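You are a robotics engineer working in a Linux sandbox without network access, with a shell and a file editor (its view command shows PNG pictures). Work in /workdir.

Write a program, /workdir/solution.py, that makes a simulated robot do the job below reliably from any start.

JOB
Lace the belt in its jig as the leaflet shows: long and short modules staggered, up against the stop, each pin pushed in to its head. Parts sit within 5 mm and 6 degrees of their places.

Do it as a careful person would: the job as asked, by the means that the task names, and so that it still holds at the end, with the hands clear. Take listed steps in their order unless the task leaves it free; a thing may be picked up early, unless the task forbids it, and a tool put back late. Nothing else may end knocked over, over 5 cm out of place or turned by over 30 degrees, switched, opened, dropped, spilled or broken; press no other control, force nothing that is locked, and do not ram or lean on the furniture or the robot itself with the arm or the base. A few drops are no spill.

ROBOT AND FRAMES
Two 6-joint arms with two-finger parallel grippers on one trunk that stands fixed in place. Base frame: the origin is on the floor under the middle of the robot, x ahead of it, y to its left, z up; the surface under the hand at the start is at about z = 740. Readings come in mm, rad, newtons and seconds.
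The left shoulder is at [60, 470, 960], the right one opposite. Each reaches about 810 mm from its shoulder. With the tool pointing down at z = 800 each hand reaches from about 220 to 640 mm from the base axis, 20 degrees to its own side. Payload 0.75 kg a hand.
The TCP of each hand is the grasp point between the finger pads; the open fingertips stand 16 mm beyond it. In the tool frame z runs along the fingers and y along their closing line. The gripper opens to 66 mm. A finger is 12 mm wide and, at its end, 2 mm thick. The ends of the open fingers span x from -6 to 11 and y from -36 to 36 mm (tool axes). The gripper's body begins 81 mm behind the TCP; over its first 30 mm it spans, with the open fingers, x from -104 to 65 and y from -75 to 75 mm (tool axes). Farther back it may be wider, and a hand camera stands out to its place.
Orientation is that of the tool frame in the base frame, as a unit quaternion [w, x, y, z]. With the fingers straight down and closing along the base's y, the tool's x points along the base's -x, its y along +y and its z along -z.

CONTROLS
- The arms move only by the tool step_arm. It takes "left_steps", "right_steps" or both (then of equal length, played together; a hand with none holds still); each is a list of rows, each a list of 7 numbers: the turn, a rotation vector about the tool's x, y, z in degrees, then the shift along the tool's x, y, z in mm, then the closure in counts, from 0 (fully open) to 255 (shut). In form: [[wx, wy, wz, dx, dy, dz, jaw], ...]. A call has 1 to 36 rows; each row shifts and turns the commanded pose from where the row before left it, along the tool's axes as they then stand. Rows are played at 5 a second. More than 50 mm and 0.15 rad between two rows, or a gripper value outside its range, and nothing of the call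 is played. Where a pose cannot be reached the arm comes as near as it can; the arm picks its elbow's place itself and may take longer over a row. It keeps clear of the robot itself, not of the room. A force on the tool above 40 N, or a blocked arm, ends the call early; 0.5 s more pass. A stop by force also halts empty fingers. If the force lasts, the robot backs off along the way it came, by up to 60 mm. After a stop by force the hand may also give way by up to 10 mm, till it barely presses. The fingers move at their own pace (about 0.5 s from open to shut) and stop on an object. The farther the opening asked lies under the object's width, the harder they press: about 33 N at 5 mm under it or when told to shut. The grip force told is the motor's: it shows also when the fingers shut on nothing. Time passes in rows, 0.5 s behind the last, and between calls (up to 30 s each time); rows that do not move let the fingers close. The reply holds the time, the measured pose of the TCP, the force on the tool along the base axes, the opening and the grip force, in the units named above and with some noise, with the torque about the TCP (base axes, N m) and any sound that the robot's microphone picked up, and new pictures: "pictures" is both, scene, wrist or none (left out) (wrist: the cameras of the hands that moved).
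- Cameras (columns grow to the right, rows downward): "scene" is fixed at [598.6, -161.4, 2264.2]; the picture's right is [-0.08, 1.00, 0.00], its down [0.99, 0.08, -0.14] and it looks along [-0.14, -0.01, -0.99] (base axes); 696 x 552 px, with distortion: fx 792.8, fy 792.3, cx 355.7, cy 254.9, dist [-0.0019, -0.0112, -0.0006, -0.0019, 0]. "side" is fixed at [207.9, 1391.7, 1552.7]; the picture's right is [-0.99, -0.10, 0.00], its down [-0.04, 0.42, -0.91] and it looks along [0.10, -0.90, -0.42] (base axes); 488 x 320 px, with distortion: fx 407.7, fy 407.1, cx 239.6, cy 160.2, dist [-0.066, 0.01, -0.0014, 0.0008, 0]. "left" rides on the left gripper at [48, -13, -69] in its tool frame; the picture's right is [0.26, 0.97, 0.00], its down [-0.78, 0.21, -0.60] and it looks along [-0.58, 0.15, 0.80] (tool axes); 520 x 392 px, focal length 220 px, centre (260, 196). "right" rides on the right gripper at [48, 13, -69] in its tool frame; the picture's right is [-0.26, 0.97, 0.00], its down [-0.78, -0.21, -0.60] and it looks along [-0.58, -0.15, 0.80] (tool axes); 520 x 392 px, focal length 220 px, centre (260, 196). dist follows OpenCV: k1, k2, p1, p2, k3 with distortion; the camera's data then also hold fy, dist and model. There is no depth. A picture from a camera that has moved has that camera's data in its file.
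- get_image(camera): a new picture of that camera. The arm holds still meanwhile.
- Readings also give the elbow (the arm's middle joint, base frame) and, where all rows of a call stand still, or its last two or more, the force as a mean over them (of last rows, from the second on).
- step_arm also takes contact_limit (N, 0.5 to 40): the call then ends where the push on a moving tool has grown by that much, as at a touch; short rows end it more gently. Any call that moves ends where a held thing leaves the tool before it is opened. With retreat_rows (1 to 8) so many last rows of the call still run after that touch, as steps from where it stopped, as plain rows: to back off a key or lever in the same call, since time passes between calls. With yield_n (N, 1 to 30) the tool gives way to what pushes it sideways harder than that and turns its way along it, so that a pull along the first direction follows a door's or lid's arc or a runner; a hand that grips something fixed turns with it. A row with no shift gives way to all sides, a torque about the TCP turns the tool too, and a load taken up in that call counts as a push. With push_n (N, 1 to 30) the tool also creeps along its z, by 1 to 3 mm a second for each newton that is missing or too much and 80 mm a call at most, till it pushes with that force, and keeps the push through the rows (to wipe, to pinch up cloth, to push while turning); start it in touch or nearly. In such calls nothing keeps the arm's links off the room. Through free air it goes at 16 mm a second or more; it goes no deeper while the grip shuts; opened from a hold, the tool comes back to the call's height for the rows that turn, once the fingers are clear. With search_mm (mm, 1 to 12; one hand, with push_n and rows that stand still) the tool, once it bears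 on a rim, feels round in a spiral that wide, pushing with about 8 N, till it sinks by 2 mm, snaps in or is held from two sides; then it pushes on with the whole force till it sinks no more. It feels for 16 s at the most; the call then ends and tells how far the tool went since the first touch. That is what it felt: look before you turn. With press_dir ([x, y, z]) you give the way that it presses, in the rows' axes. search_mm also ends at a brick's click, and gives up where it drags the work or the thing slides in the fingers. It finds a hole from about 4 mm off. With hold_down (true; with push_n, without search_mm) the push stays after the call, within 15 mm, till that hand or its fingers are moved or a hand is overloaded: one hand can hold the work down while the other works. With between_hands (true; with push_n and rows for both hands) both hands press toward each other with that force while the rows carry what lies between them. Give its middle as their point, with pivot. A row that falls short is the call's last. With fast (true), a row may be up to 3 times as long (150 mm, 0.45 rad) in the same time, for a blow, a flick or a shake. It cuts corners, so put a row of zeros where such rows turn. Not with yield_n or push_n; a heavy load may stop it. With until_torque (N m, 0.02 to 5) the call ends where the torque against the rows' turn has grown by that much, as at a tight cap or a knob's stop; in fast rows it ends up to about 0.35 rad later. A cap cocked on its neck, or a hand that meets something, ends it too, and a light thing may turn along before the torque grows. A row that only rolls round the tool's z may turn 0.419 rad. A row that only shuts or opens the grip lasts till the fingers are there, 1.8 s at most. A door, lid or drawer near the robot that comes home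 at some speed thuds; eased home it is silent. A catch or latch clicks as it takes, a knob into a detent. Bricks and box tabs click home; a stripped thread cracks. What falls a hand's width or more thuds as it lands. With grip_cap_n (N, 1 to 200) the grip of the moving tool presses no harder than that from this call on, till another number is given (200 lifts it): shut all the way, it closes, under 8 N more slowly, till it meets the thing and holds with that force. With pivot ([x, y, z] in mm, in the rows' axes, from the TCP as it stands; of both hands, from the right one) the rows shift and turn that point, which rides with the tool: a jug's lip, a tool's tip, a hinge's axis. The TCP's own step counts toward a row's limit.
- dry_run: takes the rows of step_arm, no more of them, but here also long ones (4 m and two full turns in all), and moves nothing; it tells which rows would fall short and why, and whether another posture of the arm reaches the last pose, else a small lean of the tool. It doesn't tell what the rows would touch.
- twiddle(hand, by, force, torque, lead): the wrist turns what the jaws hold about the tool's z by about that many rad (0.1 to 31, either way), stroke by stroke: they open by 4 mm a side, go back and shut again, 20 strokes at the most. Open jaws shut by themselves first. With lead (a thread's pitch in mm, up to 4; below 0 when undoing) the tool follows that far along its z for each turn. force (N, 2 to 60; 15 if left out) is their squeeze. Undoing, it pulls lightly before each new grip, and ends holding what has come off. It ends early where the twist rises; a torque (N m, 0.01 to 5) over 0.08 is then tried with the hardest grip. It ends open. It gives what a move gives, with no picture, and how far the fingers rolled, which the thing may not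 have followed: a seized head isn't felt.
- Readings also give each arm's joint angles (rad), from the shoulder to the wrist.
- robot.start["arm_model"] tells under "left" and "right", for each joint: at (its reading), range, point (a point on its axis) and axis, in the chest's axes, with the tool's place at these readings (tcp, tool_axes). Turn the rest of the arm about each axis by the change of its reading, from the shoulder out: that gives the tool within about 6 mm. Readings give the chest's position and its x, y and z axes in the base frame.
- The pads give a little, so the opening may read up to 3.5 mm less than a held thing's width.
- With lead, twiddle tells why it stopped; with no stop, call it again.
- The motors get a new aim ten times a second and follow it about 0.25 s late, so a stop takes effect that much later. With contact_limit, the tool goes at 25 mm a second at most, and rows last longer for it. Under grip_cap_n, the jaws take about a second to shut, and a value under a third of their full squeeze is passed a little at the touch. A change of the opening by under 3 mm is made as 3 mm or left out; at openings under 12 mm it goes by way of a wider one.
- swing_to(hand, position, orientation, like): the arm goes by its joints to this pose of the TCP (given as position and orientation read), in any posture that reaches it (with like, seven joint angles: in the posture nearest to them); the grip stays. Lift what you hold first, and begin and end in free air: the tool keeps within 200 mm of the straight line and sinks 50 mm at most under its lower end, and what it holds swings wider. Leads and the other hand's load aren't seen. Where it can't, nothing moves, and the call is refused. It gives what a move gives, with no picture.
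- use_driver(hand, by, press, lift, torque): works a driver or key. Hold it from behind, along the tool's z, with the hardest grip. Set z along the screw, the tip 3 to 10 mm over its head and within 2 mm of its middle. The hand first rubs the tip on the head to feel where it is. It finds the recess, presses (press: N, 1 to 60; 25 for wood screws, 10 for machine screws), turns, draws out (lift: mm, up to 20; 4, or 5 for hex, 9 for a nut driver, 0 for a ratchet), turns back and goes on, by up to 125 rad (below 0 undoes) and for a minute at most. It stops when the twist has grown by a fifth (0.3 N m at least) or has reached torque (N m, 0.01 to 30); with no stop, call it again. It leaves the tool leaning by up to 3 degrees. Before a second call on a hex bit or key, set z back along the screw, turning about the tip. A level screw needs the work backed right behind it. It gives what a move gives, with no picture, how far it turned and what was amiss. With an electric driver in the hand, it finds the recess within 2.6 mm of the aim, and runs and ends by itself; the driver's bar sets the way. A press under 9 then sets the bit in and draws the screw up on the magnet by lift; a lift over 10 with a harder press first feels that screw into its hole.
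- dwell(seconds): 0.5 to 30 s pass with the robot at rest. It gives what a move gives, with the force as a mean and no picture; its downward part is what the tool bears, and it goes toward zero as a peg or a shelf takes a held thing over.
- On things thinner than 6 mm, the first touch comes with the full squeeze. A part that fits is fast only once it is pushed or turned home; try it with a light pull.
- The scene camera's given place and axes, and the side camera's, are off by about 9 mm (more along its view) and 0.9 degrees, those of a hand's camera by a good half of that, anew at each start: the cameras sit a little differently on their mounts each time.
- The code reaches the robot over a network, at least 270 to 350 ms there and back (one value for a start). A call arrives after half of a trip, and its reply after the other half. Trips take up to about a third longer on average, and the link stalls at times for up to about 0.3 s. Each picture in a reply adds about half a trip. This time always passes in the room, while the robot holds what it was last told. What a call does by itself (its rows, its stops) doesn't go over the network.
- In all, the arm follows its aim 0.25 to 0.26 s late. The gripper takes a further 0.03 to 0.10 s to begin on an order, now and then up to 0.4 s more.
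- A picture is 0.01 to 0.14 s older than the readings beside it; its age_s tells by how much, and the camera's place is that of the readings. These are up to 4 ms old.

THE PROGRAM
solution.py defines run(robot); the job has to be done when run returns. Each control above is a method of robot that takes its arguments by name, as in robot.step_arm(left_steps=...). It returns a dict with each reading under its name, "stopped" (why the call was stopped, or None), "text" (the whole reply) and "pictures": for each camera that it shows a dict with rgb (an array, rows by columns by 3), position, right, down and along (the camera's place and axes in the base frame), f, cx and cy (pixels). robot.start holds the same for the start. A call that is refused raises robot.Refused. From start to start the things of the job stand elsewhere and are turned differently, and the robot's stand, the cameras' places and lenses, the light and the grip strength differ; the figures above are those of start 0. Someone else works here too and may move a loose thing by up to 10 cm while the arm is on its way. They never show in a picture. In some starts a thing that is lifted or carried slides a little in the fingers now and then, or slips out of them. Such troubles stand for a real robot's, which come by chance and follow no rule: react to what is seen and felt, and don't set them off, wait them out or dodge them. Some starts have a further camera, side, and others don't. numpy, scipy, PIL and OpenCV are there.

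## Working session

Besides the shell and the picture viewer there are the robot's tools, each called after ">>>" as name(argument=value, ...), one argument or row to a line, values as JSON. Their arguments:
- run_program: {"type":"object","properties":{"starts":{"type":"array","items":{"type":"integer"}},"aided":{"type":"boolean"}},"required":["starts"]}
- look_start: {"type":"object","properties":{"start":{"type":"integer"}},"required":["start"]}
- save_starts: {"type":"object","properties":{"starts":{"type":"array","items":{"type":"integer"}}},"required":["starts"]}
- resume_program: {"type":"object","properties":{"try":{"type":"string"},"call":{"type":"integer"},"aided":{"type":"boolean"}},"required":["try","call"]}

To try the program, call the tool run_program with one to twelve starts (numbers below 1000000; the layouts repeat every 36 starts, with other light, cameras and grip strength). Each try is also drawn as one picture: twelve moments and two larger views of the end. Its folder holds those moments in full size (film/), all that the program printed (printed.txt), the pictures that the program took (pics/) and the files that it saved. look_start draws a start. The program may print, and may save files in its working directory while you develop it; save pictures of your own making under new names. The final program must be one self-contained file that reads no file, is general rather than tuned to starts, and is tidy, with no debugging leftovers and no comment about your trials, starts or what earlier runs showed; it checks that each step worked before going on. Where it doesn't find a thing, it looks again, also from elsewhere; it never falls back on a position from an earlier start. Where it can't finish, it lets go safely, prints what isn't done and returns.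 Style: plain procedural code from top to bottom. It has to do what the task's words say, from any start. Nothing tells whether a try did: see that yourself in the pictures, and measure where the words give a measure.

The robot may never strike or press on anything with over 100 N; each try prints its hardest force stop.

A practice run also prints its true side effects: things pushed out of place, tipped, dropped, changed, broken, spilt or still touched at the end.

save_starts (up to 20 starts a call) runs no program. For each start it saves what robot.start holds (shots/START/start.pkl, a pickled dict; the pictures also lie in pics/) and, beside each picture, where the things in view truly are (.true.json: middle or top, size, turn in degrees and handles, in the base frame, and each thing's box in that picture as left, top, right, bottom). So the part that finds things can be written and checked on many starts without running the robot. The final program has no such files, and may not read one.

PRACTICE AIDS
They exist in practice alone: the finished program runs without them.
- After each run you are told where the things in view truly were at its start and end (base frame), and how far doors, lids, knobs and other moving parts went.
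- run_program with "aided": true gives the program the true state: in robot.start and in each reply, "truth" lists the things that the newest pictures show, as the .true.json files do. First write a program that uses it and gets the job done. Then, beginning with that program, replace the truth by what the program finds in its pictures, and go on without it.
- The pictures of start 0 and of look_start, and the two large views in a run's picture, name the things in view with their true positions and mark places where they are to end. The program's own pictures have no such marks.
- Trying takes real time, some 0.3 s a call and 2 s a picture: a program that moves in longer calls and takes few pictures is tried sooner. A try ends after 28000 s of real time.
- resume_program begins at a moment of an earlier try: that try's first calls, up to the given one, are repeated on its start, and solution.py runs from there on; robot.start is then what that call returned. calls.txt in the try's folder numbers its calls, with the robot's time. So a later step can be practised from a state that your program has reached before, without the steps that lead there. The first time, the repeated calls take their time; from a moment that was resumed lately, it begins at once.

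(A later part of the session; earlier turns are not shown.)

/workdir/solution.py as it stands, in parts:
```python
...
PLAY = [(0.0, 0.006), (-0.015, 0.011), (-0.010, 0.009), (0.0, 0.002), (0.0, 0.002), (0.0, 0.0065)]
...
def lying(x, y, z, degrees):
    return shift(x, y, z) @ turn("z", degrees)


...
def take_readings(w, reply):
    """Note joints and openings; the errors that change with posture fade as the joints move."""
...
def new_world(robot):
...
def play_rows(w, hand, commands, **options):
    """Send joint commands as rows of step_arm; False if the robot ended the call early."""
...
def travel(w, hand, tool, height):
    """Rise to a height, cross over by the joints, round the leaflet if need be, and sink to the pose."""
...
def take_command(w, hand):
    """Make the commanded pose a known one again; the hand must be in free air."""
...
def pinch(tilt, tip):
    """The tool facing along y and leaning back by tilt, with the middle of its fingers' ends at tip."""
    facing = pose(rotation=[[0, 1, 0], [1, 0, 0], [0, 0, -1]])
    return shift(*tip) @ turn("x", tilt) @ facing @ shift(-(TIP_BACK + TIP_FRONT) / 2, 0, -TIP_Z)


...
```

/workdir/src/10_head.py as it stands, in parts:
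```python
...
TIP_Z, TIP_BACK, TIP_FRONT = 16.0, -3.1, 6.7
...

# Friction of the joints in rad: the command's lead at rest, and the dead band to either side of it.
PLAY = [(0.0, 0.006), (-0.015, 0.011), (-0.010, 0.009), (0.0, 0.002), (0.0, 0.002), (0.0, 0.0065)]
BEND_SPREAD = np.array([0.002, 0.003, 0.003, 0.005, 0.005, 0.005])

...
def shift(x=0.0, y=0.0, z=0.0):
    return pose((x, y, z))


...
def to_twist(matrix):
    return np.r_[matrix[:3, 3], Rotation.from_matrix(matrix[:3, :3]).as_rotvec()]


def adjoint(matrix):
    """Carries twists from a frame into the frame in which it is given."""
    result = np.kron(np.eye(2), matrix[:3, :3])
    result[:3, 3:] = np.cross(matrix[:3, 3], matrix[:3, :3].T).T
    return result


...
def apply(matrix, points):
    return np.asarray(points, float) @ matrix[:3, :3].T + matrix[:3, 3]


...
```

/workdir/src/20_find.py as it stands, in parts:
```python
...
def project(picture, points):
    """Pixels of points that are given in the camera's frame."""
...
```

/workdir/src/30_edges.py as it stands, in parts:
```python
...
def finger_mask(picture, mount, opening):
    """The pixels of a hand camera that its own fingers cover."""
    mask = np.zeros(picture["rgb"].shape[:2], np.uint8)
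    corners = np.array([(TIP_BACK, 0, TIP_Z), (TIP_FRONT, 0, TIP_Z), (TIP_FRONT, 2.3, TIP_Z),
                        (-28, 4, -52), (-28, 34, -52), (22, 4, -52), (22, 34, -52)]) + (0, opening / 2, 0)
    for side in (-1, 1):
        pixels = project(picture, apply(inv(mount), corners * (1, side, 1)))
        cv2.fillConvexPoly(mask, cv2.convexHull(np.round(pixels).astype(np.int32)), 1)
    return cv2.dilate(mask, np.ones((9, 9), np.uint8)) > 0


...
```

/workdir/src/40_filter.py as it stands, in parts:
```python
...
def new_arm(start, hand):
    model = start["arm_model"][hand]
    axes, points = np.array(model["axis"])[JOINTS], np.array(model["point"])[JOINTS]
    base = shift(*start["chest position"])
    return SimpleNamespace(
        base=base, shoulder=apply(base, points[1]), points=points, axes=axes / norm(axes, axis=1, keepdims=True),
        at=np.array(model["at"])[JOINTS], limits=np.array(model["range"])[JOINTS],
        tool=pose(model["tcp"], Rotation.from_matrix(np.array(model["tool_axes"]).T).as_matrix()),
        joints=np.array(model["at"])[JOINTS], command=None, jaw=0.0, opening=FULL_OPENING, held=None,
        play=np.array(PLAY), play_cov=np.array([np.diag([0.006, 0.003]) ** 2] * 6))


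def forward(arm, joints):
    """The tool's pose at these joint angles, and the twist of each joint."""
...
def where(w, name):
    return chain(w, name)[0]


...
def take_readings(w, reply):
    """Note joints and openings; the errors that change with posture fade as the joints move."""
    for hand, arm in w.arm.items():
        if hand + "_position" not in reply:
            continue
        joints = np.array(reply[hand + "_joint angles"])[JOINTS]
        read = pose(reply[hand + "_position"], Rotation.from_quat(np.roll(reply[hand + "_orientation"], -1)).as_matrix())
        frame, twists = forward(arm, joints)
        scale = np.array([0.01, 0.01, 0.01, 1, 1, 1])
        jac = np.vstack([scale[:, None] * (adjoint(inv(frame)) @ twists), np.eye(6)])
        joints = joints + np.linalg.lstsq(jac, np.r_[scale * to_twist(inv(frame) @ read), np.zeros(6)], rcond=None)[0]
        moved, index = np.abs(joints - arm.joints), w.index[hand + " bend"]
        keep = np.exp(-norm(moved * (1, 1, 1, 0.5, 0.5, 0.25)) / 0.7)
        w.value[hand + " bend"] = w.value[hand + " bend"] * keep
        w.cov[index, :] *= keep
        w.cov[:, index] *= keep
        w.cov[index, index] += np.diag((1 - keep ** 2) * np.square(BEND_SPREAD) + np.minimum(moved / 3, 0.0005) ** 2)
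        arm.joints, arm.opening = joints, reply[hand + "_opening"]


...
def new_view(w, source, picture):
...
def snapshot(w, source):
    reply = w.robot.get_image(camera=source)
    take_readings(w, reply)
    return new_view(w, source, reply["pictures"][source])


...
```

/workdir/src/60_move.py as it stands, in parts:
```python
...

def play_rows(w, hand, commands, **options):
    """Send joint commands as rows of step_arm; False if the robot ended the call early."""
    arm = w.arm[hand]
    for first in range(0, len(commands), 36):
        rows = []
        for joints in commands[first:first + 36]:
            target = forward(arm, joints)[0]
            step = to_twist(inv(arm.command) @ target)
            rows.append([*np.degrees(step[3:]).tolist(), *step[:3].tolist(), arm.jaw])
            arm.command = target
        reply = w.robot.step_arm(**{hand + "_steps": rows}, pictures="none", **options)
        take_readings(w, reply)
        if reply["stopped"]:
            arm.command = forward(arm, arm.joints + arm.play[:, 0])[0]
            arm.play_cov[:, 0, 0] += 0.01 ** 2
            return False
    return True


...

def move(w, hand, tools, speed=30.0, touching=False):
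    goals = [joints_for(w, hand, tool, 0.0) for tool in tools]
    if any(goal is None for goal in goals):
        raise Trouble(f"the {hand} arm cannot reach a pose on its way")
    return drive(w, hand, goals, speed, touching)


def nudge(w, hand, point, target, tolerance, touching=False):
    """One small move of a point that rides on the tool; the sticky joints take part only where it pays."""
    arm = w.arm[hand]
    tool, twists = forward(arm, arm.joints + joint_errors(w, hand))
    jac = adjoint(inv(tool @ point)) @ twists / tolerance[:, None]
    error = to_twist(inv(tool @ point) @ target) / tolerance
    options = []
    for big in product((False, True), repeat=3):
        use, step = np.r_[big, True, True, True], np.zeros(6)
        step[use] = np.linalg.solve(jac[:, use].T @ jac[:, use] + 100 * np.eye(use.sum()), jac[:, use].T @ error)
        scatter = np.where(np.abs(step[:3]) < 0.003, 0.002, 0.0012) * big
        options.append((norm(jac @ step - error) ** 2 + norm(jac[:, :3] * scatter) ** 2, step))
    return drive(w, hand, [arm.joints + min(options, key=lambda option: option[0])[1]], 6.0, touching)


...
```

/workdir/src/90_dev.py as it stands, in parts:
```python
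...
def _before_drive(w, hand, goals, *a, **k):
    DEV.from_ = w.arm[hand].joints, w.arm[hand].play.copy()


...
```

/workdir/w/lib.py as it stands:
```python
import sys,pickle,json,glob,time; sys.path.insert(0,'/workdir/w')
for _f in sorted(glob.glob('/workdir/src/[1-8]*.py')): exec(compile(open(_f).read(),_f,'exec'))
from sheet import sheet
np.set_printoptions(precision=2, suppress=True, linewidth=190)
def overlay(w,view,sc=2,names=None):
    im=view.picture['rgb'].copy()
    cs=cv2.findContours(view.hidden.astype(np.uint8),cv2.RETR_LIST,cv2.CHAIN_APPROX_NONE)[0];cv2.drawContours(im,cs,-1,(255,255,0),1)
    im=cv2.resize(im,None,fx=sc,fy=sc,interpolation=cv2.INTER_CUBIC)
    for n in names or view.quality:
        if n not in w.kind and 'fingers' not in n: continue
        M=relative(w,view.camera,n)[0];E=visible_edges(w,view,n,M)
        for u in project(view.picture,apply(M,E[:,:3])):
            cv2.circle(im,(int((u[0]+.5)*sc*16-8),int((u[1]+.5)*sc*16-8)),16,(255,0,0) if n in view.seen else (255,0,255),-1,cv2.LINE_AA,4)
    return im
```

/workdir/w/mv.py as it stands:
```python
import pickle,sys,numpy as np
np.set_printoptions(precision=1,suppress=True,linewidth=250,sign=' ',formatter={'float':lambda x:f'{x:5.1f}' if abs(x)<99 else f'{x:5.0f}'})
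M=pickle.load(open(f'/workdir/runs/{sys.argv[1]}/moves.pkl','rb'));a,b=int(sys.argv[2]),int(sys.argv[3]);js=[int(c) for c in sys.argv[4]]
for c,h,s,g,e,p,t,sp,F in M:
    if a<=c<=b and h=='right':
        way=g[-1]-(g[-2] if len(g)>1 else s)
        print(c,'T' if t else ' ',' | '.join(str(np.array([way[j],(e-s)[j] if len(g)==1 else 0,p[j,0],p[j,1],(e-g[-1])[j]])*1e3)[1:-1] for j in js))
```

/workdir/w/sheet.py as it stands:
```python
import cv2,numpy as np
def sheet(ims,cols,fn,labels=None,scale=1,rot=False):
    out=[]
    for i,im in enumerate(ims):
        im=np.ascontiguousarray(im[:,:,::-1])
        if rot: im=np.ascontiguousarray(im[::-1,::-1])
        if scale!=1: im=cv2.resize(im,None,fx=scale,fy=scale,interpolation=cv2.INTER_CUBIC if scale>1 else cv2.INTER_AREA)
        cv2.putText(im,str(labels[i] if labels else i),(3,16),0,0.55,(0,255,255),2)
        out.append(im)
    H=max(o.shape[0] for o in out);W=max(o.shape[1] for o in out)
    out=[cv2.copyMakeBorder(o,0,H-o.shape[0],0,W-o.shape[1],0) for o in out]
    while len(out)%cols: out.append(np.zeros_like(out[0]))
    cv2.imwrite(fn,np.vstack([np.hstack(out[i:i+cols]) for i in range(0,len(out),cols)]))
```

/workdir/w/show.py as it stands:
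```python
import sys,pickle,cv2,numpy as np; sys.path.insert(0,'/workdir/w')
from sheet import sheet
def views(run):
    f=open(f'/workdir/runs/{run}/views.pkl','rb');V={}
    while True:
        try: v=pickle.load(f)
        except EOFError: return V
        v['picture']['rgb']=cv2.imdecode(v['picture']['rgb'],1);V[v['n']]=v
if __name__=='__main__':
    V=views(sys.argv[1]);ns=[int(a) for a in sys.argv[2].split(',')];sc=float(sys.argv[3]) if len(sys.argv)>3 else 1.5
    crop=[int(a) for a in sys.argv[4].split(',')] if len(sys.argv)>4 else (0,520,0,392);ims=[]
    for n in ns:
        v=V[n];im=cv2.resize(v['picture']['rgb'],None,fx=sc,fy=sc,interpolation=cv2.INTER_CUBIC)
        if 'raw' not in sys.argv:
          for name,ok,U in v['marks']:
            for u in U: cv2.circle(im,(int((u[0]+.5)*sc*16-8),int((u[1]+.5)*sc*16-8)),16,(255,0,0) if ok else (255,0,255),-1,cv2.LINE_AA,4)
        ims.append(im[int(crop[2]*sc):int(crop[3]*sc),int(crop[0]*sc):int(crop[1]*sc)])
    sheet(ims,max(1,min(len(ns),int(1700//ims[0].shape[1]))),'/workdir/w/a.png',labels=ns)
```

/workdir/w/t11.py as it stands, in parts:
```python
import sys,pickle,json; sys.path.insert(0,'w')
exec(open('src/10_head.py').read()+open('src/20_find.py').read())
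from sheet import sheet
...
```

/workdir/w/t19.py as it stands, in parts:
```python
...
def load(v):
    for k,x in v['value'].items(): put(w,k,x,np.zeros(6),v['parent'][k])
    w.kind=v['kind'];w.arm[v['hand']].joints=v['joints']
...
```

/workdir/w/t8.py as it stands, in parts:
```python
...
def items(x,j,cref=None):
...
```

```bash
cd /workdir && cat > w/t25.py <<'E'
exec(open('/workdir/w/lib.py').read())
L=pickle.load(open('runs/010_start0/log.pkl','rb'));_,_,arm=pickle.load(open('runs/012_start0/log.pkl','rb'))
m=np.array([l[0] for l in L]);c,a,b=(np.array([l[i] for l in L])*1e3 for i in (1,2,3))
d=c-np.roll(b,1,0);T=[forward(arm,x/1e3)[0] for x in c];R=Rotation.from_matrix([t[:3,:3] for t in T])
reps={'rotvec':R.as_rotvec(),'quat':R.as_quat(canonical=True),'pos':np.array([t[:3,3] for t in T])/200,'joints':c[:,3:]/1e3,'zx':np.c_[R.as_matrix()[:,:2,2],R.as_matrix()[:,1,0]]}
for o in ('xyz','zyx','XYZ','zxy','yxz','zyz'): reps[o]=R.as_euler(o)
reps['rv2']=(R*Rotation.from_euler('y',180,degrees=True)).as_rotvec()
for nm,F in reps.items():
    out=[]
    for fr in np.arange(1/.06,1/.002,.8):
        v=0
        for sl in (slice(1,90),slice(91,180)):
            ph=2*np.pi*fr*F[sl];X=np.c_[np.ones(89),np.tanh(d[sl,3:]/5),np.sin(ph),np.cos(ph)];y=(a-c)[sl,3:]
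            v+=((y-X@np.linalg.lstsq(X,y,rcond=None)[0])**2).sum()/(89-X.shape[1])/6
        out.append((v**.5,1/fr))
    print(nm,np.array(sorted(out)[:2]).ravel()*[1,1e3,1,1e3],np.median([o[0] for o in out]).round(2))
print('dwell jump',(a-c)[30],(b-c)[30],'prev',(b-c)[29],(c[30]-c[29]))
r=(a-c)[1:90];print(np.corrcoef(r.T))
E
python w/t25.py
```

```text
rotvec [ 3.25 11.38  3.26 11.18] 3.34
quat [3.19 3.71 3.19 3.64] 3.34
pos [3.24 6.84 3.24 6.87] 3.34
joints [3.24 3.31 3.24 3.3 ] 3.33
zx [3.22 7.27 3.22 7.23] 3.35
xyz [ 3.26 28.52  3.26 27.88] 3.34
zyx [3.25 2.6  3.25 2.61] 3.35
XYZ [3.25 2.6  3.25 2.61] 3.35
zxy [3.24 7.4  3.24 7.45] 3.35
yxz [3.26 4.53 3.26 4.55] 3.33
zyz [ 3.22 12.16  3.23 12.04] 3.34
rv2 [3.22 4.55 3.23 4.58] 3.35
dwell jump [ 3.39  8.15  6.59 -4.72 -6.82  8.13] [ 2.71  8.66  7.3   0.07 -3.29  4.32] prev [ 3.6   7.99  5.82  4.52 -3.35 -8.01] [  0.     0.     0.    36.98   3.02 -20.7 ]
[[ 1.   -0.14  0.07 -0.23 -0.08  0.05]
 [-0.14  1.   -0.   -0.08  0.23  0.08]
 [ 0.07 -0.    1.   -0.14 -0.19  0.02]
 [-0.23 -0.08 -0.14  1.    0.07 -0.49]
 [-0.08  0.23 -0.19  0.07  1.   -0.12]
 [ 0.05  0.08  0.02 -0.49 -0.12  1.  ]]
```

```bash
cd /workdir && cat src/[1-8]*.py > solution.py; cat >> solution.py <<'E'


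import pickle
def run(robot):
    w = new_world(robot); arm = w.arm["right"]; take_command(w, "right")
    rng = np.random.default_rng(1); log = []; pics = []
    tool = lying(400, -150, 860, -90) @ pinch(10, (0, 0, 0))
    travel(w, "right", tool, 900)
    q0 = arm.joints + arm.play[:, 0]
    C = q0 + rng.normal(size=(20, 6)) * 0.012 * np.array([0, 0, 0, 1, 1, 1])
    def swing(c):
        arm.command = forward(arm, c)[0]
        q = np.roll(Rotation.from_matrix(arm.command[:3, :3]).as_quat(), 1).tolist()
        take_readings(w, robot.swing_to(hand="right", position=arm.command[:3, 3].tolist(), orientation=q, like=np.insert(c, 2, 0.0).tolist()))
    ways = dict(plain=lambda c, o: play_rows(w, "right", [c] * 3), again=lambda c, o: play_rows(w, "right", [c] * 3),
                shuffled=lambda c, o: play_rows(w, "right", [c] * 3), swing=lambda c, o: swing(c),
                hold=lambda c, o: play_rows(w, "right", [c] * 15),
                slow=lambda c, o: play_rows(w, "right", list(np.linspace(o, c, 15)) + [c] * 2),
                dither=lambda c, o: play_rows(w, "right", [c + (-1) ** k * 0.016 * (1 - k / 12) * np.array([0, 0, 0, 1, 1, 1]) for k in range(12)] + [c] * 2),
                contact=lambda c, o: play_rows(w, "right", [c] * 3, contact_limit=39),
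                fast=lambda c, o: play_rows(w, "right", [c] * 3, fast=True),
                give=lambda c, o: play_rows(w, "right", [c] * 3, yield_n=30))
    for tag, way in ways.items():
        swing(q0); old = q0
        for k in (rng.permutation(20) if tag == "shuffled" else range(20)):
            before = arm.joints
            way(C[k], old); old = C[k]
            log.append((tag, k, C[k] - q0, before - q0, arm.joints - q0))
    pickle.dump((log, q0, arm), open("log.pkl", "wb"))
E
```

```text
(no output)
```

>>> run_program(
  starts=[0],
  aided=true,
)

```text
start 0: the program ran to its end; ended at 454 s after 213 calls; force stops 0; side effects: none; picture: runs/014_start0/film.png
truly, at the start (base frame, mm): long belt module middle [292.0, 177.0, 747.0], turned -100.0 degrees; short belt module middle [278.0, 17.0, 747.0], turned -76.0 degrees; long belt module middle [254.0, -96.0, 747.0], turned 103.0 degrees; short belt module middle [416.0, 138.0, 747.0], turned -148.0 degrees; hinge pin middle [299.0, -652.0, 759.0], turned -97.0 degrees; long belt module middle [377.0, 36.0, 747.0], turned -85.0 degrees; short belt module middle [342.0, -60.0, 747.0], turned -89.0 degrees; hinge pin middle [336.0, -656.0, 759.0], turned -97.0 degrees; long belt module middle [536.0, 189.0, 747.0], turned -103.0 degrees; short belt module middle [501.0, 40.0, 747.0], turned -103.0 degrees; hinge pin middle [374.0, -660.0, 759.0], turned -97.0 degrees; long belt module middle [470.0, -79.0, 747.0], turned -170.0 degrees; short belt module middle [588.0, -22.0, 747.0], turned -98.0 degrees; hinge pin middle [412.0, -665.0, 759.0], turned -97.0 degrees
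truly, at the end (base frame, mm): long belt module middle [292.0, 177.0, 747.0], turned -100.0 degrees; short belt module middle [278.0, 17.0, 747.0], turned -76.0 degrees; long belt module middle [254.0, -96.0, 747.0], turned 103.0 degrees; short belt module middle [416.0, 138.0, 747.0], turned -148.0 degrees; hinge pin middle [299.0, -652.0, 759.0], turned -97.0 degrees; long belt module middle [377.0, 36.0, 747.0], turned -85.0 degrees; short belt module middle [342.0, -60.0, 747.0], turned -89.0 degrees; hinge pin middle [336.0, -656.0, 759.0], turned -97.0 degrees; long belt module middle [536.0, 189.0, 747.0], turned -103.0 degrees; short belt module middle [501.0, 40.0, 747.0], turned -103.0 degrees; hinge pin middle [374.0, -660.0, 759.0], turned -97.0 degrees; long belt module middle [470.0, -79.0, 747.0], turned -170.0 degrees; short belt module middle [588.0, -22.0, 747.0], turned -98.0 degrees; hinge pin middle [412.0, -665.0, 759.0], turned -97.0 degrees; belt leaflet middle [733.0, -330.0, 873.0], turned -102.0 degrees
```

```bash
cd /workdir && cat > w/t26.py <<'E'
import pickle,numpy as np,sys
from types import SimpleNamespace
log,q0,arm=pickle.load(open(f'runs/{sys.argv[1]}/log.pkl','rb'))
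np.set_printoptions(precision=0,linewidth=250,formatter={'float':lambda x:f'{x:3.0f}'})
tags=list(dict.fromkeys(l[0] for l in log))
for j in (3,4,5):
    L=[l for l in log if l[0]==tags[0]];print('J',j,'     ',np.array([l[2][j] for l in L])*1e3)
    for t in tags:
        L=sorted([l for l in log if l[0]==t],key=lambda l:l[1]);r=np.array([(l[4]-l[2])[j] for l in L])*1e3
        print(f'{t:9s}',r,f'{r.std():.1f}')
E
python w/t26.py 014_start0
```

```text
J 3       [-16   4   7  -3  -5  25   1   1 -10  -0 -13   3  11   2  -0  -3   4   5   2   6]
plain     [  6  -2  -6   2  -1  -5   3   2   2   0   3   1   2  -1   2   0   3   1   4  -0] 2.7
again     [  9   3   0  -3  -2  -4   4   3   3  -0   3  -1  -0   6   1  -4  -0  -2   1  -4] 3.3
shuffled  [  3  -2   2   9   4   0  -3   2  -3  -1   9   6   4  -0  -1   3  -2  -1   3   3] 3.4
swing     [  4  -5  -1   5  -3  -7   8   5   4  -3   2  -5   3  -0   2  -3  -2   0   4   2] 4.0
hold      [  2   2  -0  -2  -4  -1   2   3   5  -2  -1  -3  -2   4  -0   2  -0   5  -2   3] 2.7
slow      [  6  -2  -5   1  -2  -3  -5   1  -2   2   3  -2   2  -2  -0   1  -1   4  -3  -1] 2.6
dither    [ -1  -1   3  -2   2   0   4   1   2   4  -0   2   0  -1   1   3  -1   2   0   0] 1.8
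contact   [  1   3  -1  -2   0  -3   2  -0   1  -4  -1  -1   1   2  -2   2  -5  -4   0  -5] 2.3
fast      [  2  -5   0   7   4   0   2   3   3  -1   2  -1  -2   4   0   3  -2  -3   5  -0] 2.9
give      [  2  -5  -0   7   5   2   4   3   3  -1  -2  -4   4   0   0   3  -2   0   2  -2] 3.1
J 4       [ 11   0   0  16   3   8 -15   0   9 -15   2  15  -4 -20   5  13  -8 -11  -2 -12]
plain     [ -2  -5  -7  -2  -5  -6   2  -6   0   1  -5  -4  -5   1 -11  -0   3   1  -4  -2] 3.5
again     [  0  -0  -1  -0   0  -3  -1   3  -1   8   2  -8  -5  -4  -7  -3   3   1  -3  -4] 3.7
shuffled  [  0   4  -3  -2  -2   3   4  -4  -2   5   3   2   1   1  -6  -4  -1   7   6   7] 3.8
swing     [  4   6  -1   1   1  -3   6  -4   2  -0  -4  -4   1   5  -7  -2  -3  -2  -6   6] 4.1
hold      [ -5  -2  -4  -5   2   5   7   0   4   5  -4  -8   8   5  -2   3  -2  -2  -3   3] 4.3
slow      [  1   8   5   3   9  -3   3   1   3  -2  -5 -10  -7  -3  -5  -8  -9  -6  -7  -9] 5.8
dither    [  4   1   1   2  -3  -1  -4  -2  -0   1  -1  -4   1   4  -0   2   1   1   0   0] 2.1
contact   [ -4   2   2  -4  10   4   1   2   2   6  -4   3  -1   4  -6  -4  -1  -1   2  -2] 3.9
fast      [ -2  -6  -5  -3   2  -3   3  -1   1   7  -0  -5   8   4  -4   3  -6  -1  -2  -5] 4.2
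give      [ -2  -0   7  -3   5  -2   3  -1   1   2  -3  -4   1   4  -8   4  -4  -3   3   4] 3.7
J 5       [  5   7  -4  12   3   8  -8  -6  -6  -4  -6  -4 -18 -14   6 -27  10 -18  10   8]
plain     [ -5  -2   8  -8   2  -1   8   6   6   1   3   2   2  -3  -6   5 -15   4 -11  -1] 6.1
again     [ -3  -4   3  -2   8   2   9   4   4   1   3  -1   5   0  -4  15  -5   8  -5  -3] 5.3
shuffled  [ -0  -3   2  -9  -8  -5   2  -6  13  -2 -13   3   2  13 -10   6   0   6  -7  -9] 7.1
swing     [ -5  -5   5  -8   2  -3  -1  -5  -5  -4  -1  -2   1   1  -6  13  -5   9 -12  -1] 5.6
hold      [ -2  -4   3  -2   7   2   6   2  -1  -3  -0  -3   4  -0  -6   5  -4  -1  -4  -1] 3.6
slow      [ -4   0  11  -4   8   2  11   9   8   5   8   5   6   4  -1  11   2  11  -0   9] 4.8
dither    [  0  -2  -6  -2  -3  -1  -4  -6  -3  -6   1  -1   0  -3  -2  -3  -2  -5   2  -3] 2.2
contact   [ -3  -4   3  -0   5   0  10   2   2   0   1  -0   1  -1  -2  10  -3  13  -6  -3] 4.8
fast      [ -0   1   4  -9   1  -5   3   0   0  -1   1  -2   6  -0  -6   5  -2  10 -12  -3] 5.0
give      [ -2  -3   7  -9   0  -6   4   2   0  -1   0  -1   1  -2  -4   7  -7   6 -13  -5] 5.1
```

```bash
cd /workdir && echo "way went lead band miss"; python w/mv.py 009_start0 1 45 012;  python w/mv.py 009_start0 104 146 012
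```

```text
way went lead band miss
6    -0.0   0.0   0.0   6.0   4.9 |  51.5   0.0 -15.0  11.0  -1.4 |   216   0.0 -10.0   9.0  -0.6
9     398   0.0   0.8   5.8   2.0 |  52.6   0.0 -13.9  11.3  -3.8 | -49.6   0.0  -9.6   9.1   4.2
11    -0.0   0.0  -0.4   5.0  -1.1 |  33.1   0.0 -11.1  12.2   0.2 |  22.5   0.0 -12.1  10.8   4.7
18     126   0.0  -2.7   4.1  -0.5 |   101   0.0 -11.2  12.2   3.4 |  -120   0.0 -14.5   8.6   3.4
21   -12.1 -14.6  -2.3   4.2  -2.4 |  97.5   105 -13.7  11.4   7.7 | -22.1 -34.6 -16.8   9.6 -12.5
23     2.0   0.3  -1.1   3.0  -1.7 |  16.2  15.4 -18.0  10.0  -0.8 |  13.8  15.6  -9.9   7.1   1.8
25     2.0  -0.1   0.1   4.0  -2.1 |  36.9  39.6 -17.7  10.1   2.8 |   0.0  -1.4 -10.8   6.3  -1.4
29     0.0   0.0   1.4   4.7   0.7 | -68.6   0.0 -18.9   9.7   3.7 |  -9.4   0.0  -7.5   4.2   5.4
32   -58.6   0.0  -1.5   3.6   0.3 | -10.1   0.0 -20.8  11.5  -5.6 |  35.9   0.0 -10.3   5.3   0.2
34   -23.3   0.0  -1.7   3.7   0.4 |  58.8   0.0 -17.0  10.1   0.6 | -88.8   0.0 -10.5   5.3  -0.1
36     0.0  -0.7  -2.0   3.8  -0.7 |  16.0  14.4 -17.3   9.9  -1.6 | -25.2 -22.3 -10.4   5.2   2.9
37     0.0  -0.4   0.1   3.1  -0.4 |   0.0   0.6 -16.7  10.2   0.6 |   0.0  -1.0 -11.6   5.8  -1.0
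38     0.0  -1.9   1.3   2.7  -1.9 |   0.0  -0.0 -20.2   8.6  -0.0 |   0.0  -0.2  -9.3   4.8  -0.2
39     0.0  -0.2   2.8   2.2  -0.2 |   0.0   0.1 -20.2   8.6   0.1 |   0.0  -0.8  -9.3   4.8  -0.8
40     0.0   0.1   2.8   2.2   0.1 |   0.0  -0.5 -20.2   8.6  -0.5 |   0.0   1.2  -7.2   4.0   1.2
41     0.0  -0.1   2.8   2.2  -0.1 |   0.0   0.2 -16.0   5.2   0.2 |   0.0  -0.4  -9.6   2.0  -0.4
43 T  -5.5  -2.9   2.8   2.2   2.6 |  13.9  10.1 -16.0   5.2  -3.8 | -26.9 -18.9  -8.8   1.5   8.0
45 T   8.3   3.9   2.8   2.2  -4.4 | -15.5 -10.0 -16.0   5.2   5.5 |  28.3  23.7  -8.8   1.5  -4.6
104 T  -0.0   3.7  12.1   0.0   3.7 |  -111 -97.2 -17.3   0.2  13.3 | -23.1 -28.9 -16.3   0.0  -5.8
106    -296   0.0  12.1   0.0  14.6 | -74.3   0.0 -17.3   0.2  -1.7 |  68.2   0.0 -16.3   0.0 -13.2
110     391   0.0   1.4   3.5  -2.6 |   185   0.0 -16.1   0.0  -4.2 |  -221   0.0  -6.7   3.2   7.8
113    11.1  10.5   3.0   4.4  -0.6 |  56.6  52.3 -13.4   1.4  -4.3 |  29.8  37.8 -11.7   5.9   8.0
115     0.9   0.3   3.4   4.6  -0.6 |  24.8  24.3 -11.2   2.3  -0.4 |  -3.4  -2.1 -15.7   2.1   1.3
117    -0.3   0.3   4.1   4.8   0.6 |  29.9  24.5 -11.0   2.4  -5.4 |   2.9   0.4 -16.2   2.6  -2.5
118     0.0   0.4   4.1   4.8   0.4 |   0.0  -2.3  -8.7   3.2  -2.3 |  12.3   4.7 -14.7   3.5  -7.6
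119     0.0   0.1   4.1   4.8   0.1 |   0.0  -1.1  -6.0   0.5  -1.1 |  11.9   2.4 -12.0   4.9  -9.4
120     0.0  -0.1   4.1   4.8  -0.1 |   0.0  -2.8  -5.4   0.1  -2.8 |  11.5   5.5  -8.6   6.4  -6.1
121     0.0   0.1   4.1   4.8   0.1 |   0.0  -4.2  -4.4   0.0  -4.2 |  11.3   8.1  -6.3   7.2  -3.3
122 T  -1.1   0.7   4.1   4.8   1.8 | -47.6 -15.2  -2.9   0.0  32.4 | -37.2 -29.8  -5.1   7.6   7.4
124    -1.4   0.0   4.1   4.8   1.9 | -24.7   0.0  -2.9   0.0  32.1 | -14.6   0.0  -5.1   7.6   1.3
127     1.6   2.9   3.1   5.7   1.3 |  10.7   9.7 -13.1   3.5  -1.0 |  59.2  63.9  -5.8   8.0   4.8
129    -1.1  -0.8   2.5   5.2   0.2 |  17.9  19.0 -12.6   3.8   1.1 |   4.8   4.5  -8.1   6.6  -0.3
130     0.0   1.1   2.4   5.3   1.1 |   0.0   0.1 -13.0   3.6   0.1 |   0.0   0.2  -8.0   6.7   0.2
131     0.0   0.0   0.1   3.6   0.0 |   0.0  -0.1 -13.0   3.6  -0.1 |   0.0   0.1  -8.0   6.7   0.1
133    -1.2  -0.6   0.1   3.6   0.6 |  26.6  24.6 -13.0   3.6  -2.0 |   6.9   8.4  -8.0   6.7   1.5
137     0.0   0.0  -0.2   3.7   0.2 | -25.7   0.0 -12.0   4.0  23.2 |  -7.5   0.0  -8.7   6.4  -1.7
140    14.6   0.0  -2.0   2.7  -4.8 | -53.3   0.0 -21.7  10.7  -3.9 |  95.1   0.0  -7.9   5.9  -0.6
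142   -22.6   0.0   1.3   3.8   1.2 |  59.6   0.0 -18.9   9.7  -3.0 | -90.3   0.0  -7.4   6.0   2.7
144     0.0  -3.3   0.7   4.3  -3.3 |  19.4  19.3 -17.3  11.0  -0.1 | -25.2 -23.0  -8.9   7.2   2.2
145     0.0  -2.0   3.9   2.6  -2.0 |   0.0  -0.0 -17.3  11.0  -0.0 |   0.0  -0.1  -9.8   7.6  -0.1
146     0.0  -0.1   5.4   1.9  -0.1 |   0.0   0.1 -17.3  11.0   0.1 |   0.0  -0.9  -9.8   7.6  -0.9
```

```bash
cd /workdir && cat src/[1-8]*.py > solution.py; cat >> solution.py <<'E'


import pickle
class Keep:
    def __init__(s, r): s.r, s.start = r, r.start
    def __getattr__(s, n):
        def f(**k):
            s.last = getattr(s.r, n)(**k); return s.last
        return f
def run(robot):
    robot = Keep(robot)
    w = new_world(robot); arm = w.arm["right"]; take_command(w, "right")
    rng = np.random.default_rng(1); log = []
    for x, y in ((520, -150), (420, -250), (330, -330)):
        arm.play = np.array(PLAY)
        travel(w, "right", lying(x, y, 830, -90) @ pinch(10, (0, 0, 0)), 860)
        lead = np.array(PLAY)[:, 0]; q0 = arm.joints.copy()
        A = np.array([8, 15, 12, 12, 12, 14]) * 1e-3
        ways = dict(plain=lambda c: [c] * 4,
                    d12=lambda c: [c + (-1) ** k * A * 1.3 * (1 - k / 12) for k in range(12)] + [c] * 3,
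                    d6=lambda c: [c + (-1) ** k * A * 1.1 * (1 - k / 7) for k in range(6)] + [c] * 3,
                    d24=lambda c: [c + (-1) ** (k // 2) * A * 1.2 * (1 - k / 28) for k in range(24)] + [c] * 3,
                    d30=lambda c: [c + (-1) ** k * A * 1.3 * (1 - k / 36) for k in range(30)] + [c] * 3)
        for tag, way in ways.items():
            for k in range(24 if tag == "plain" else 10):
                c = q0 + lead + rng.normal(size=6) * 0.010
                before = arm.joints
                play_rows(w, "right", way(c))
                log.append((tag, x, c, before, arm.joints, np.r_[robot.last["right_force"], robot.last["right_ft_torque"]]))
    pickle.dump((log, arm), open("log.pkl", "wb"))
E
```

```text
(no output)
```

>>> run_program(
  starts=[0,5],
  aided=true,
)

```text
start 0: the program ran to its end; ended at 749 s after 197 calls; force stops 0; side effects: none; picture: runs/015_start0/film.png
truly, at the start (base frame, mm): long belt module middle [292.0, 177.0, 747.0], turned -100.0 degrees; short belt module middle [278.0, 17.0, 747.0], turned -76.0 degrees; long belt module middle [254.0, -96.0, 747.0], turned 103.0 degrees; short belt module middle [416.0, 138.0, 747.0], turned -148.0 degrees; hinge pin middle [299.0, -652.0, 759.0], turned -97.0 degrees; long belt module middle [377.0, 36.0, 747.0], turned -85.0 degrees; short belt module middle [342.0, -60.0, 747.0], turned -89.0 degrees; hinge pin middle [336.0, -656.0, 759.0], turned -97.0 degrees; long belt module middle [536.0, 189.0, 747.0], turned -103.0 degrees; short belt module middle [501.0, 40.0, 747.0], turned -103.0 degrees; hinge pin middle [374.0, -660.0, 759.0], turned -97.0 degrees; long belt module middle [470.0, -79.0, 747.0], turned -170.0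 degrees; short belt module middle [588.0, -22.0, 747.0], turned -98.0 degrees; hinge pin middle [412.0, -665.0, 759.0], turned -97.0 degrees
truly, at the end (base frame, mm): long belt module middle [292.0, 177.0, 747.0], turned -100.0 degrees; short belt module middle [278.0, 17.0, 747.0], turned -76.0 degrees; long belt module middle [254.0, -96.0, 747.0], turned 103.0 degrees; short belt module middle [416.0, 138.0, 747.0], turned -148.0 degrees; hinge pin middle [299.0, -652.0, 759.0], turned -97.0 degrees; long belt module middle [377.0, 36.0, 747.0], turned -85.0 degrees; short belt module middle [342.0, -60.0, 747.0], turned -89.0 degrees; hinge pin middle [336.0, -656.0, 759.0], turned -97.0 degrees; long belt module middle [536.0, 189.0, 747.0], turned -103.0 degrees; short belt module middle [501.0, 40.0, 747.0], turned -103.0 degrees; hinge pin middle [374.0, -660.0, 759.0], turned -97.0 degrees; long belt module middle [470.0, -79.0, 747.0], turned -170.0 degrees; short belt module middle [588.0, -22.0, 747.0], turned -98.0 degrees; hinge pin middle [412.0, -665.0, 759.0], turned -97.0 degrees; pin rest middle [355.0, -655.0, 750.0], turned -97.0 degrees; belt leaflet middle [733.0, -330.0, 873.0], turned -102.0 degrees

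start 5: the program ran to its end; ended at 754 s after 197 calls; force stops 0; side effects: none; picture: runs/015_start5/film.png
truly, at the start (base frame, mm): long belt module middle [267.0, 155.0, 747.0], turned 75.0 degrees; short belt module middle [272.0, 48.0, 747.0], turned -79.0 degrees; long belt module middle [286.0, -38.0, 747.0], turned -9.0 degrees; short belt module middle [335.0, 276.0, 747.0], turned -108.0 degrees; hinge pin middle [365.0, -465.0, 759.0], turned -112.0 degrees; long belt module middle [364.0, 100.0, 747.0], turned -113.0 degrees; short belt module middle [406.0, -8.0, 747.0], turned -18.0 degrees; hinge pin middle [400.0, -479.0, 759.0], turned -112.0 degrees; long belt module middle [462.0, 209.0, 747.0], turned -84.0 degrees; short belt module middle [592.0, 42.0, 747.0], turned -90.0 degrees; hinge pin middle [435.0, -493.0, 759.0], turned -112.0 degrees; long belt module middle [484.0, 16.0, 747.0], turned 97.0 degrees; short belt module middle [543.0, 146.0, 747.0], turned 84.0 degrees; hinge pin middle [471.0, -507.0, 759.0], turned -112.0 degrees; belt leaflet middle [678.0, -273.0, 873.0], turned -94.0 degrees
truly, at the end (base frame, mm): long belt module middle [267.0, 155.0, 747.0], turned 75.0 degrees; short belt module middle [272.0, 48.0, 747.0], turned -79.0 degrees; long belt module middle [286.0, -38.0, 747.0], turned -9.0 degrees; short belt module middle [335.0, 276.0, 747.0], turned -108.0 degrees; hinge pin middle [365.0, -465.0, 759.0], turned -112.0 degrees; long belt module middle [364.0, 100.0, 747.0], turned -113.0 degrees; short belt module middle [406.0, -8.0, 747.0], turned -18.0 degrees; hinge pin middle [400.0, -479.0, 759.0], turned -112.0 degrees; long belt module middle [462.0, 209.0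, 747.0], turned -84.0 degrees; short belt module middle [592.0, 42.0, 747.0], turned -90.0 degrees; hinge pin middle [435.0, -493.0, 759.0], turned -112.0 degrees; long belt module middle [484.0, 16.0, 747.0], turned 97.0 degrees; short belt module middle [543.0, 146.0, 747.0], turned 84.0 degrees; hinge pin middle [471.0, -507.0, 759.0], turned -112.0 degrees; pin rest middle [418.0, -483.0, 750.0], turned -112.0 degrees; belt leaflet middle [678.0, -273.0, 873.0], turned -94.0 degrees
```

```bash
cd /workdir && cat > w/t27.py <<'E'
exec(open('/workdir/w/lib.py').read())
np.set_printoptions(precision=1,linewidth=250,formatter={'float':lambda x:f'{x:5.1f}'})
for run in ('015_start0','015_start5'):
    log,arm=pickle.load(open(f'runs/{run}/log.pkl','rb'))
    for t in dict.fromkeys(l[0] for l in log):
        R=[np.array([l[2]-l[4] for l in log if l[0]==t and l[1]==x])*1e3 for x in (520,420,330)]
        print(f'{t:6s} sd',np.sqrt(np.mean([r.var(0,ddof=1) for r in R],0)),'lead',*[r.mean(0) for r in R])
    tau=[]
    for l in log:
        T,tw=forward(arm,l[4]);F=l[5];tau.append((adjoint(shift(*-T[:3,3]))@tw).T@np.r_[F[:3]/1e3,F[3:]])
    tau=np.array(tau);e=np.array([l[2]-l[4] for l in log]);X=np.array([[l[1]==x for x in (520,420,330)] for l in log],float)
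    for j in range(6):
        A=np.c_[e[:,j],X];co=np.linalg.lstsq(A,tau[:,j],rcond=None)[0];print(j,'kp',co[0].round(1),'zero at',-co[1:]/co[0]*1e3,'resid Nm',(tau[:,j]-A@co).std().round(3),'tau sd',tau[:,j].std().round(3),'corr',np.corrcoef(e[:,j],tau[:,j])[0,1].round(2))
E
python w/t27.py
```

```text
plain  sd [  5.1   6.9   5.3   3.6   3.6   4.8] lead [ -0.9 -20.7 -12.4   0.7   2.4  -0.4] [  1.9 -12.7 -18.2   0.2  12.2  -0.6] [ -7.9 -15.1  -9.1   2.9  11.8 -13.0]
d12    sd [  2.1   3.2   2.8   2.4   3.3   3.1] lead [ -1.0 -23.2  -8.3   1.1   0.5  -0.5] [  0.7 -15.0 -15.7   0.6  10.9  -1.0] [ -6.1 -12.1  -9.9   1.1  12.6  -8.7]
d6     sd [  2.7   4.4   3.6   2.8   3.9   3.1] lead [ -2.1 -23.8 -11.0   1.5   3.5  -3.2] [  0.3 -12.8 -11.3   0.2   7.6  -0.9] [ -5.0 -14.9  -7.8   0.7  11.6  -6.8]
d24    sd [  1.7   1.6   2.3   3.4   4.5   4.3] lead [  0.9 -20.1 -17.6  -0.1   7.0  -0.0] [ -2.2 -15.8 -10.1   0.5   9.9  -2.4] [ -4.1 -13.6  -7.8   0.2  13.8  -6.4]
d30    sd [  1.5   2.8   3.2   3.0   2.5   3.5] lead [  1.0 -18.9 -21.4  -1.1  15.1  -0.1] [ -3.6 -14.6 -10.5   0.1  10.1  -5.5] [ -3.0 -12.9  -9.4  -0.1  15.5  -4.9]
0 kp -13.0 zero at [  0.5  -0.6  -7.2] resid Nm 0.21 tau sd 0.216 corr -0.17
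1 kp -18.2 zero at [-13.4 -10.4  -8.7] resid Nm 0.284 tau sd 0.3 corr -0.3
2 kp -29.9 zero at [-12.7 -14.2  -9.0] resid Nm 0.401 tau sd 0.429 corr -0.33
3 kp -5.0 zero at [  1.4  -0.7  -0.5] resid Nm 0.076 tau sd 0.078 corr -0.21
4 kp -17.2 zero at [  3.2   9.6  11.1] resid Nm 0.225 tau sd 0.238 corr -0.27
5 kp -1.4 zero at [ -0.8  -3.4 -11.8] resid Nm 0.029 tau sd 0.03 corr -0.14
plain  sd [  4.3   7.4   5.6   3.0   3.3   4.6] lead [ -0.7 -18.1 -11.9  -0.3  -0.4  -0.8] [  5.8 -18.7  -5.7  -4.8   3.8   9.9] [  5.6 -22.4  -0.5  -8.7   9.2  12.4]
d12    sd [  1.5   3.2   1.8   1.7   2.9   1.6] lead [ -2.1 -22.6  -8.7   0.8  -1.0  -3.0] [  5.2 -20.6  -4.7  -4.3   2.6   9.8] [  7.0 -20.9  -1.7  -7.8  12.7  12.6]
d6     sd [  2.0   3.9   2.9   2.6   3.4   2.6] lead [ -2.6 -22.0  -5.8   1.7  -3.6  -3.0] [  4.5 -21.5  -3.5  -4.4   5.1   7.9] [  7.8 -19.7  -2.3  -7.0  13.3  14.0]
d24    sd [  1.8   1.4   2.0   3.1   3.1   3.6] lead [  0.2 -24.0  -8.3  -0.8   4.0   1.3] [  3.5 -21.7  -4.1  -1.5   7.3   7.1] [  9.4 -21.0  -1.6  -8.3  15.1  17.7]
d30    sd [  1.0   3.3   1.3   2.5   3.4   2.5] lead [  2.7 -22.1 -10.0  -3.6   4.1   4.4] [  3.2 -22.1   0.5  -7.2   7.0   9.3] [ 11.9 -18.4  -2.2  -9.9  14.3  20.1]
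0 kp 0.2 zero at [-140.5  55.0   3.3] resid Nm 0.242 tau sd 0.242 corr -0.03
1 kp -13.8 zero at [-15.1 -11.7 -13.0] resid Nm 0.287 tau sd 0.296 corr -0.25
2 kp -53.0 zero at [ -8.6  -1.2  -0.4] resid Nm 0.392 tau sd 0.45 corr -0.36
3 kp -5.9 zero at [  2.0  -4.8  -8.4] resid Nm 0.083 tau sd 0.085 corr -0.09
4 kp -23.1 zero at [  0.8   6.9  11.9] resid Nm 0.238 tau sd 0.255 corr -0.24
5 kp -1.3 zero at [  0.7   7.4  14.4] resid Nm 0.025 tau sd 0.025 corr -0.15
```

```bash
cd /workdir && cat > w/t28.py <<'E'
import pickle,numpy as np
from types import SimpleNamespace
from scipy.optimize import minimize
np.set_printoptions(precision=1,linewidth=250,formatter={'float':lambda x:f'{x:5.1f}'})
S=[]
L=pickle.load(open('runs/010_start0/log.pkl','rb'));c,a,b=(np.array([l[i] for l in L])*1e3 for i in (1,2,3))
S+=[(c[1:90],b[:89],a[1:90]),(c[91:],b[90:-1],a[91:])]
for run in ('015_start0','015_start5'):
    log,arm=pickle.load(open(f'runs/{run}/log.pkl','rb'))
    for x in (520,420,330): S.append(tuple(np.array([l[i] for l in log if l[0]=='plain' and l[1]==x])*1e3 for i in (2,3,4)))
for c,b,a in S:
    out=[]
    for j in range(6):
        G=[(np.sqrt(np.mean((np.clip(b[:,j],c[:,j]-l-w,c[:,j]-l+w)-a[:,j])**2)),l,w) for l in np.arange(-30,20,.5) for w in np.arange(0,18,.5)]
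        out.append(min(G))
    out=np.array(out);print('lead',out[:,1],'band',out[:,2],'rms',out[:,0])
E
python w/t28.py
```

```text
lead [  1.0 -18.5  -9.0  -1.5   1.0   1.5] band [  6.0  11.5   7.0   2.0   1.5   6.0] rms [  1.3   0.9   1.8   3.1   3.5   3.1]
lead [ -1.0 -11.5  -8.5  -2.5  -0.5   1.0] band [  5.5   7.5   7.0   2.0   1.5   4.5] rms [  1.6   1.5   1.6   3.3   2.9   3.9]
lead [ -1.0 -23.0 -13.0   0.5   2.0  -0.5] band [  5.0  12.5   6.5   2.0   0.5   5.0] rms [  1.6   0.5   2.2   1.9   3.8   2.3]
lead [  1.5 -13.5 -17.5   0.0  12.5  -1.0] band [  5.5  10.0   6.5   2.5   2.5   3.5] rms [  1.6   0.9   1.2   2.7   3.1   4.0]
lead [ -8.5 -13.0  -8.0   2.0  12.5 -12.5] band [  6.0   8.0   6.5   2.5   2.0   3.5] rms [  0.8   1.5   0.9   3.6   2.2   2.9]
lead [ -0.5 -22.0 -14.5   0.0  -0.5  -1.5] band [  4.0  14.0   7.0   2.5   1.0   5.5] rms [  1.4   0.6   2.8   1.5   3.7   2.3]
lead [  6.0 -19.5  -4.0  -5.0   4.0   9.5] band [  4.5  11.0   7.5   1.0   0.0   3.0] rms [  1.1   0.6   1.2   2.4   2.4   2.1]
lead [  5.0 -20.0   1.0  -9.0   9.5  12.5] band [  4.5   8.0   7.0   1.5   1.0   2.5] rms [  2.0   0.8   1.0   3.1   2.9   4.8]
```

```bash
cd /workdir && python - <<'E'
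p='src/10_head.py';s=open(p).read()
a=s.index("# Friction of the joints");b=s.index("BEND_SPREAD")
s=s[:a]+'''# Per joint, in rad: the sag under the arm's weight and the dead band to either side of it (each with
# its growth per metre of reach), the scatter of where a move ends, and the error that changes with posture.
SAG = np.array([(0, -0.002, -0.010, 0, 0, 0), (0, -0.035, 0, 0, 0, 0)])
DEAD_BAND = np.array([(0.0052, 0.0023, 0.0068, 0.002, 0.0013, 0.0042), (0, 0.0185, 0, 0, 0, 0)])
SCATTER = np.array([0.002, 0.0015, 0.0022, 0.003, 0.003, 0.0035])
'''+s[b:]
open(p,'w').write(s)
p='src/40_filter.py';s=open(p).read()
s=s.replace("play=np.array(PLAY), play_cov=np.array([np.diag([0.006, 0.003]) ** 2] * 6))","drift=np.zeros(6), drift_variance=SCATTER ** 2)")
s=s.replace('''        if hand + "_position" not in reply:
            continue
''','')
s=s.replace('''    reply = w.robot.get_image(camera=source)
    take_readings(w, reply)
    return new_view(w, source, reply["pictures"][source])''','''    return new_view(w, source, w.robot.get_image(camera=source)["pictures"][source])''')
open(p,'w').write(s)
p='src/60_move.py';s=open(p).read()
a=s.index("def play_rows");b=s.index("def move(")
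s=s[:a]+'''def slack(arm, joints):
    """How far the command has to lead these joints at rest, and the dead band to either side of that."""
    reach = np.array([1.0, norm(forward(arm, joints)[0][:2, 3] - arm.shoulder[:2]) / 1000])
    return reach @ SAG + arm.drift, reach @ DEAD_BAND


def play_rows(w, hand, commands, **options):
    """Send joint commands as rows of step_arm; False if the robot ended the call early."""
    arm = w.arm[hand]
    for first in range(0, len(commands), 36):
        rows = []
        for joints in commands[first:first + 36]:
            target = forward(arm, joints)[0]
            step = to_twist(inv(arm.command) @ target)
            rows.append([*np.degrees(step[3:]).tolist(), *step[:3].tolist(), arm.jaw])
            arm.command = target
        reply = w.robot.step_arm(**{hand + "_steps": rows}, pictures="none", **options)
        take_readings(w, reply)
        if reply["stopped"]:
            arm.command = forward(arm, arm.joints + slack(arm, arm.joints)[0])[0]
            arm.drift_variance = arm.drift_variance + 0.01 ** 2
            return False
    return True


def drive(w, hand, goals, speed=30.0, touching=False):
    """Go through joint readings, each joint led by its dead band, and leave the joints unstrained."""
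    arm = w.arm[hand]
    start, commands = arm.joints, []
    for origin, goal in zip([start, *goals], goals):
        way = goal - origin
        length = max(norm(way[:3]) * 560, norm(way[3:5]) * 340, abs(way[3]) * 280 + abs(way[5]) * 280)
        shares = np.linspace(0, 1, int(length / speed) + 2)[1:]
        if goal is goals[-1] and length / len(shares) > 8:
            shares = np.r_[shares[:-1], 1 - np.array([0.4, 0.12]) / len(shares), 1]
        sense, (lead, band) = np.sign(way) * (np.abs(way) > 0.0004), slack(arm, goal)
        commands += [origin + share * way + lead + sense * band for share in shares]
    if not play_rows(w, hand, commands + [commands[-1]] * 2 + [goals[-1] + lead]):
        return False
    arm.drift_variance = arm.drift_variance + 0.0004 ** 2 + (0.006 * norm(goals[-1] - start)) ** 2
    if not touching:
        gain = np.abs(sense) * arm.drift_variance / (arm.drift_variance + SCATTER ** 2)
        arm.drift = np.clip(arm.drift + gain * np.clip(goals[-1] - arm.joints, -0.012, 0.012), -0.03, 0.03)
        arm.drift_variance = arm.drift_variance * (1 - gain)
    return True


'''+s[b:]
s=s.replace('''        scatter = np.where(np.abs(step[:3]) < 0.003, 0.002, 0.0012) * big
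        options.append((norm(jac @ step - error) ** 2 + norm(jac[:, :3] * scatter) ** 2, step))''','''        options.append((norm(jac @ step - error) ** 2 + norm(jac * SCATTER * use) ** 2, step))''')
s=s.replace("    arm.command = forward(arm, arm.joints + arm.play[:, 0])[0]\n","    arm.drift, arm.drift_variance = np.zeros(6), SCATTER ** 2\n    arm.command = forward(arm, arm.joints + slack(arm, arm.joints)[0])[0]\n")
open(p,'w').write(s)
p='src/90_dev.py';s=open(p).read()
s=s.replace("w.arm[hand].play.copy()","np.c_[w.arm[hand].drift, np.sqrt(w.arm[hand].drift_variance)]")
open(p,'w').write(s)
p='src/30_edges.py';s=open(p).read()
a=s.index("    corners = np.array([(TIP_BACK, 0, TIP_Z)");b=s.index("    return cv2.dilate(mask")
s=s[:a]+'''    blade = [(TIP_BACK, 0, TIP_Z), (TIP_FRONT, 0, TIP_Z), (TIP_FRONT, 2.3, TIP_Z),
             *product((-28, 22), (4, 34), (-52,))]
    root = [(14, 8, -24), (14, 32, -38), (14, 44, -50), *product((-40, 14), (4, 60), (-64, -78))]
    for side, corners in product((-1, 1), (blade, root)):
        pixels = project(picture, apply(inv(mount), np.add(corners, (0, opening / 2, 0)) * (1, side, 1)))
        cv2.fillConvexPoly(mask, cv2.convexHull(np.round(pixels).astype(np.int32)), 1)
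'''+s[b:]
open(p,'w').write(s)
E
cat > w/t29.py <<'E'
exec(open('/workdir/w/lib.py').read())
from show import views
V=views('009_start0');ims=[]
for n,o in ((2,66),(4,19.5),(8,10.7)):
    v=V[n];m=finger_mask(v['picture'],v['value']['right camera'],o);im=cv2.convertScaleAbs(v['picture']['rgb'],alpha=1.6)
    cv2.drawContours(im,cv2.findContours(m.astype(np.uint8),cv2.RETR_LIST,cv2.CHAIN_APPROX_NONE)[0],-1,(255,255,0),1);ims.append(im)
sheet(ims,3,'w/a.png')
E
python w/t29.py
```

```text
(no output)
```

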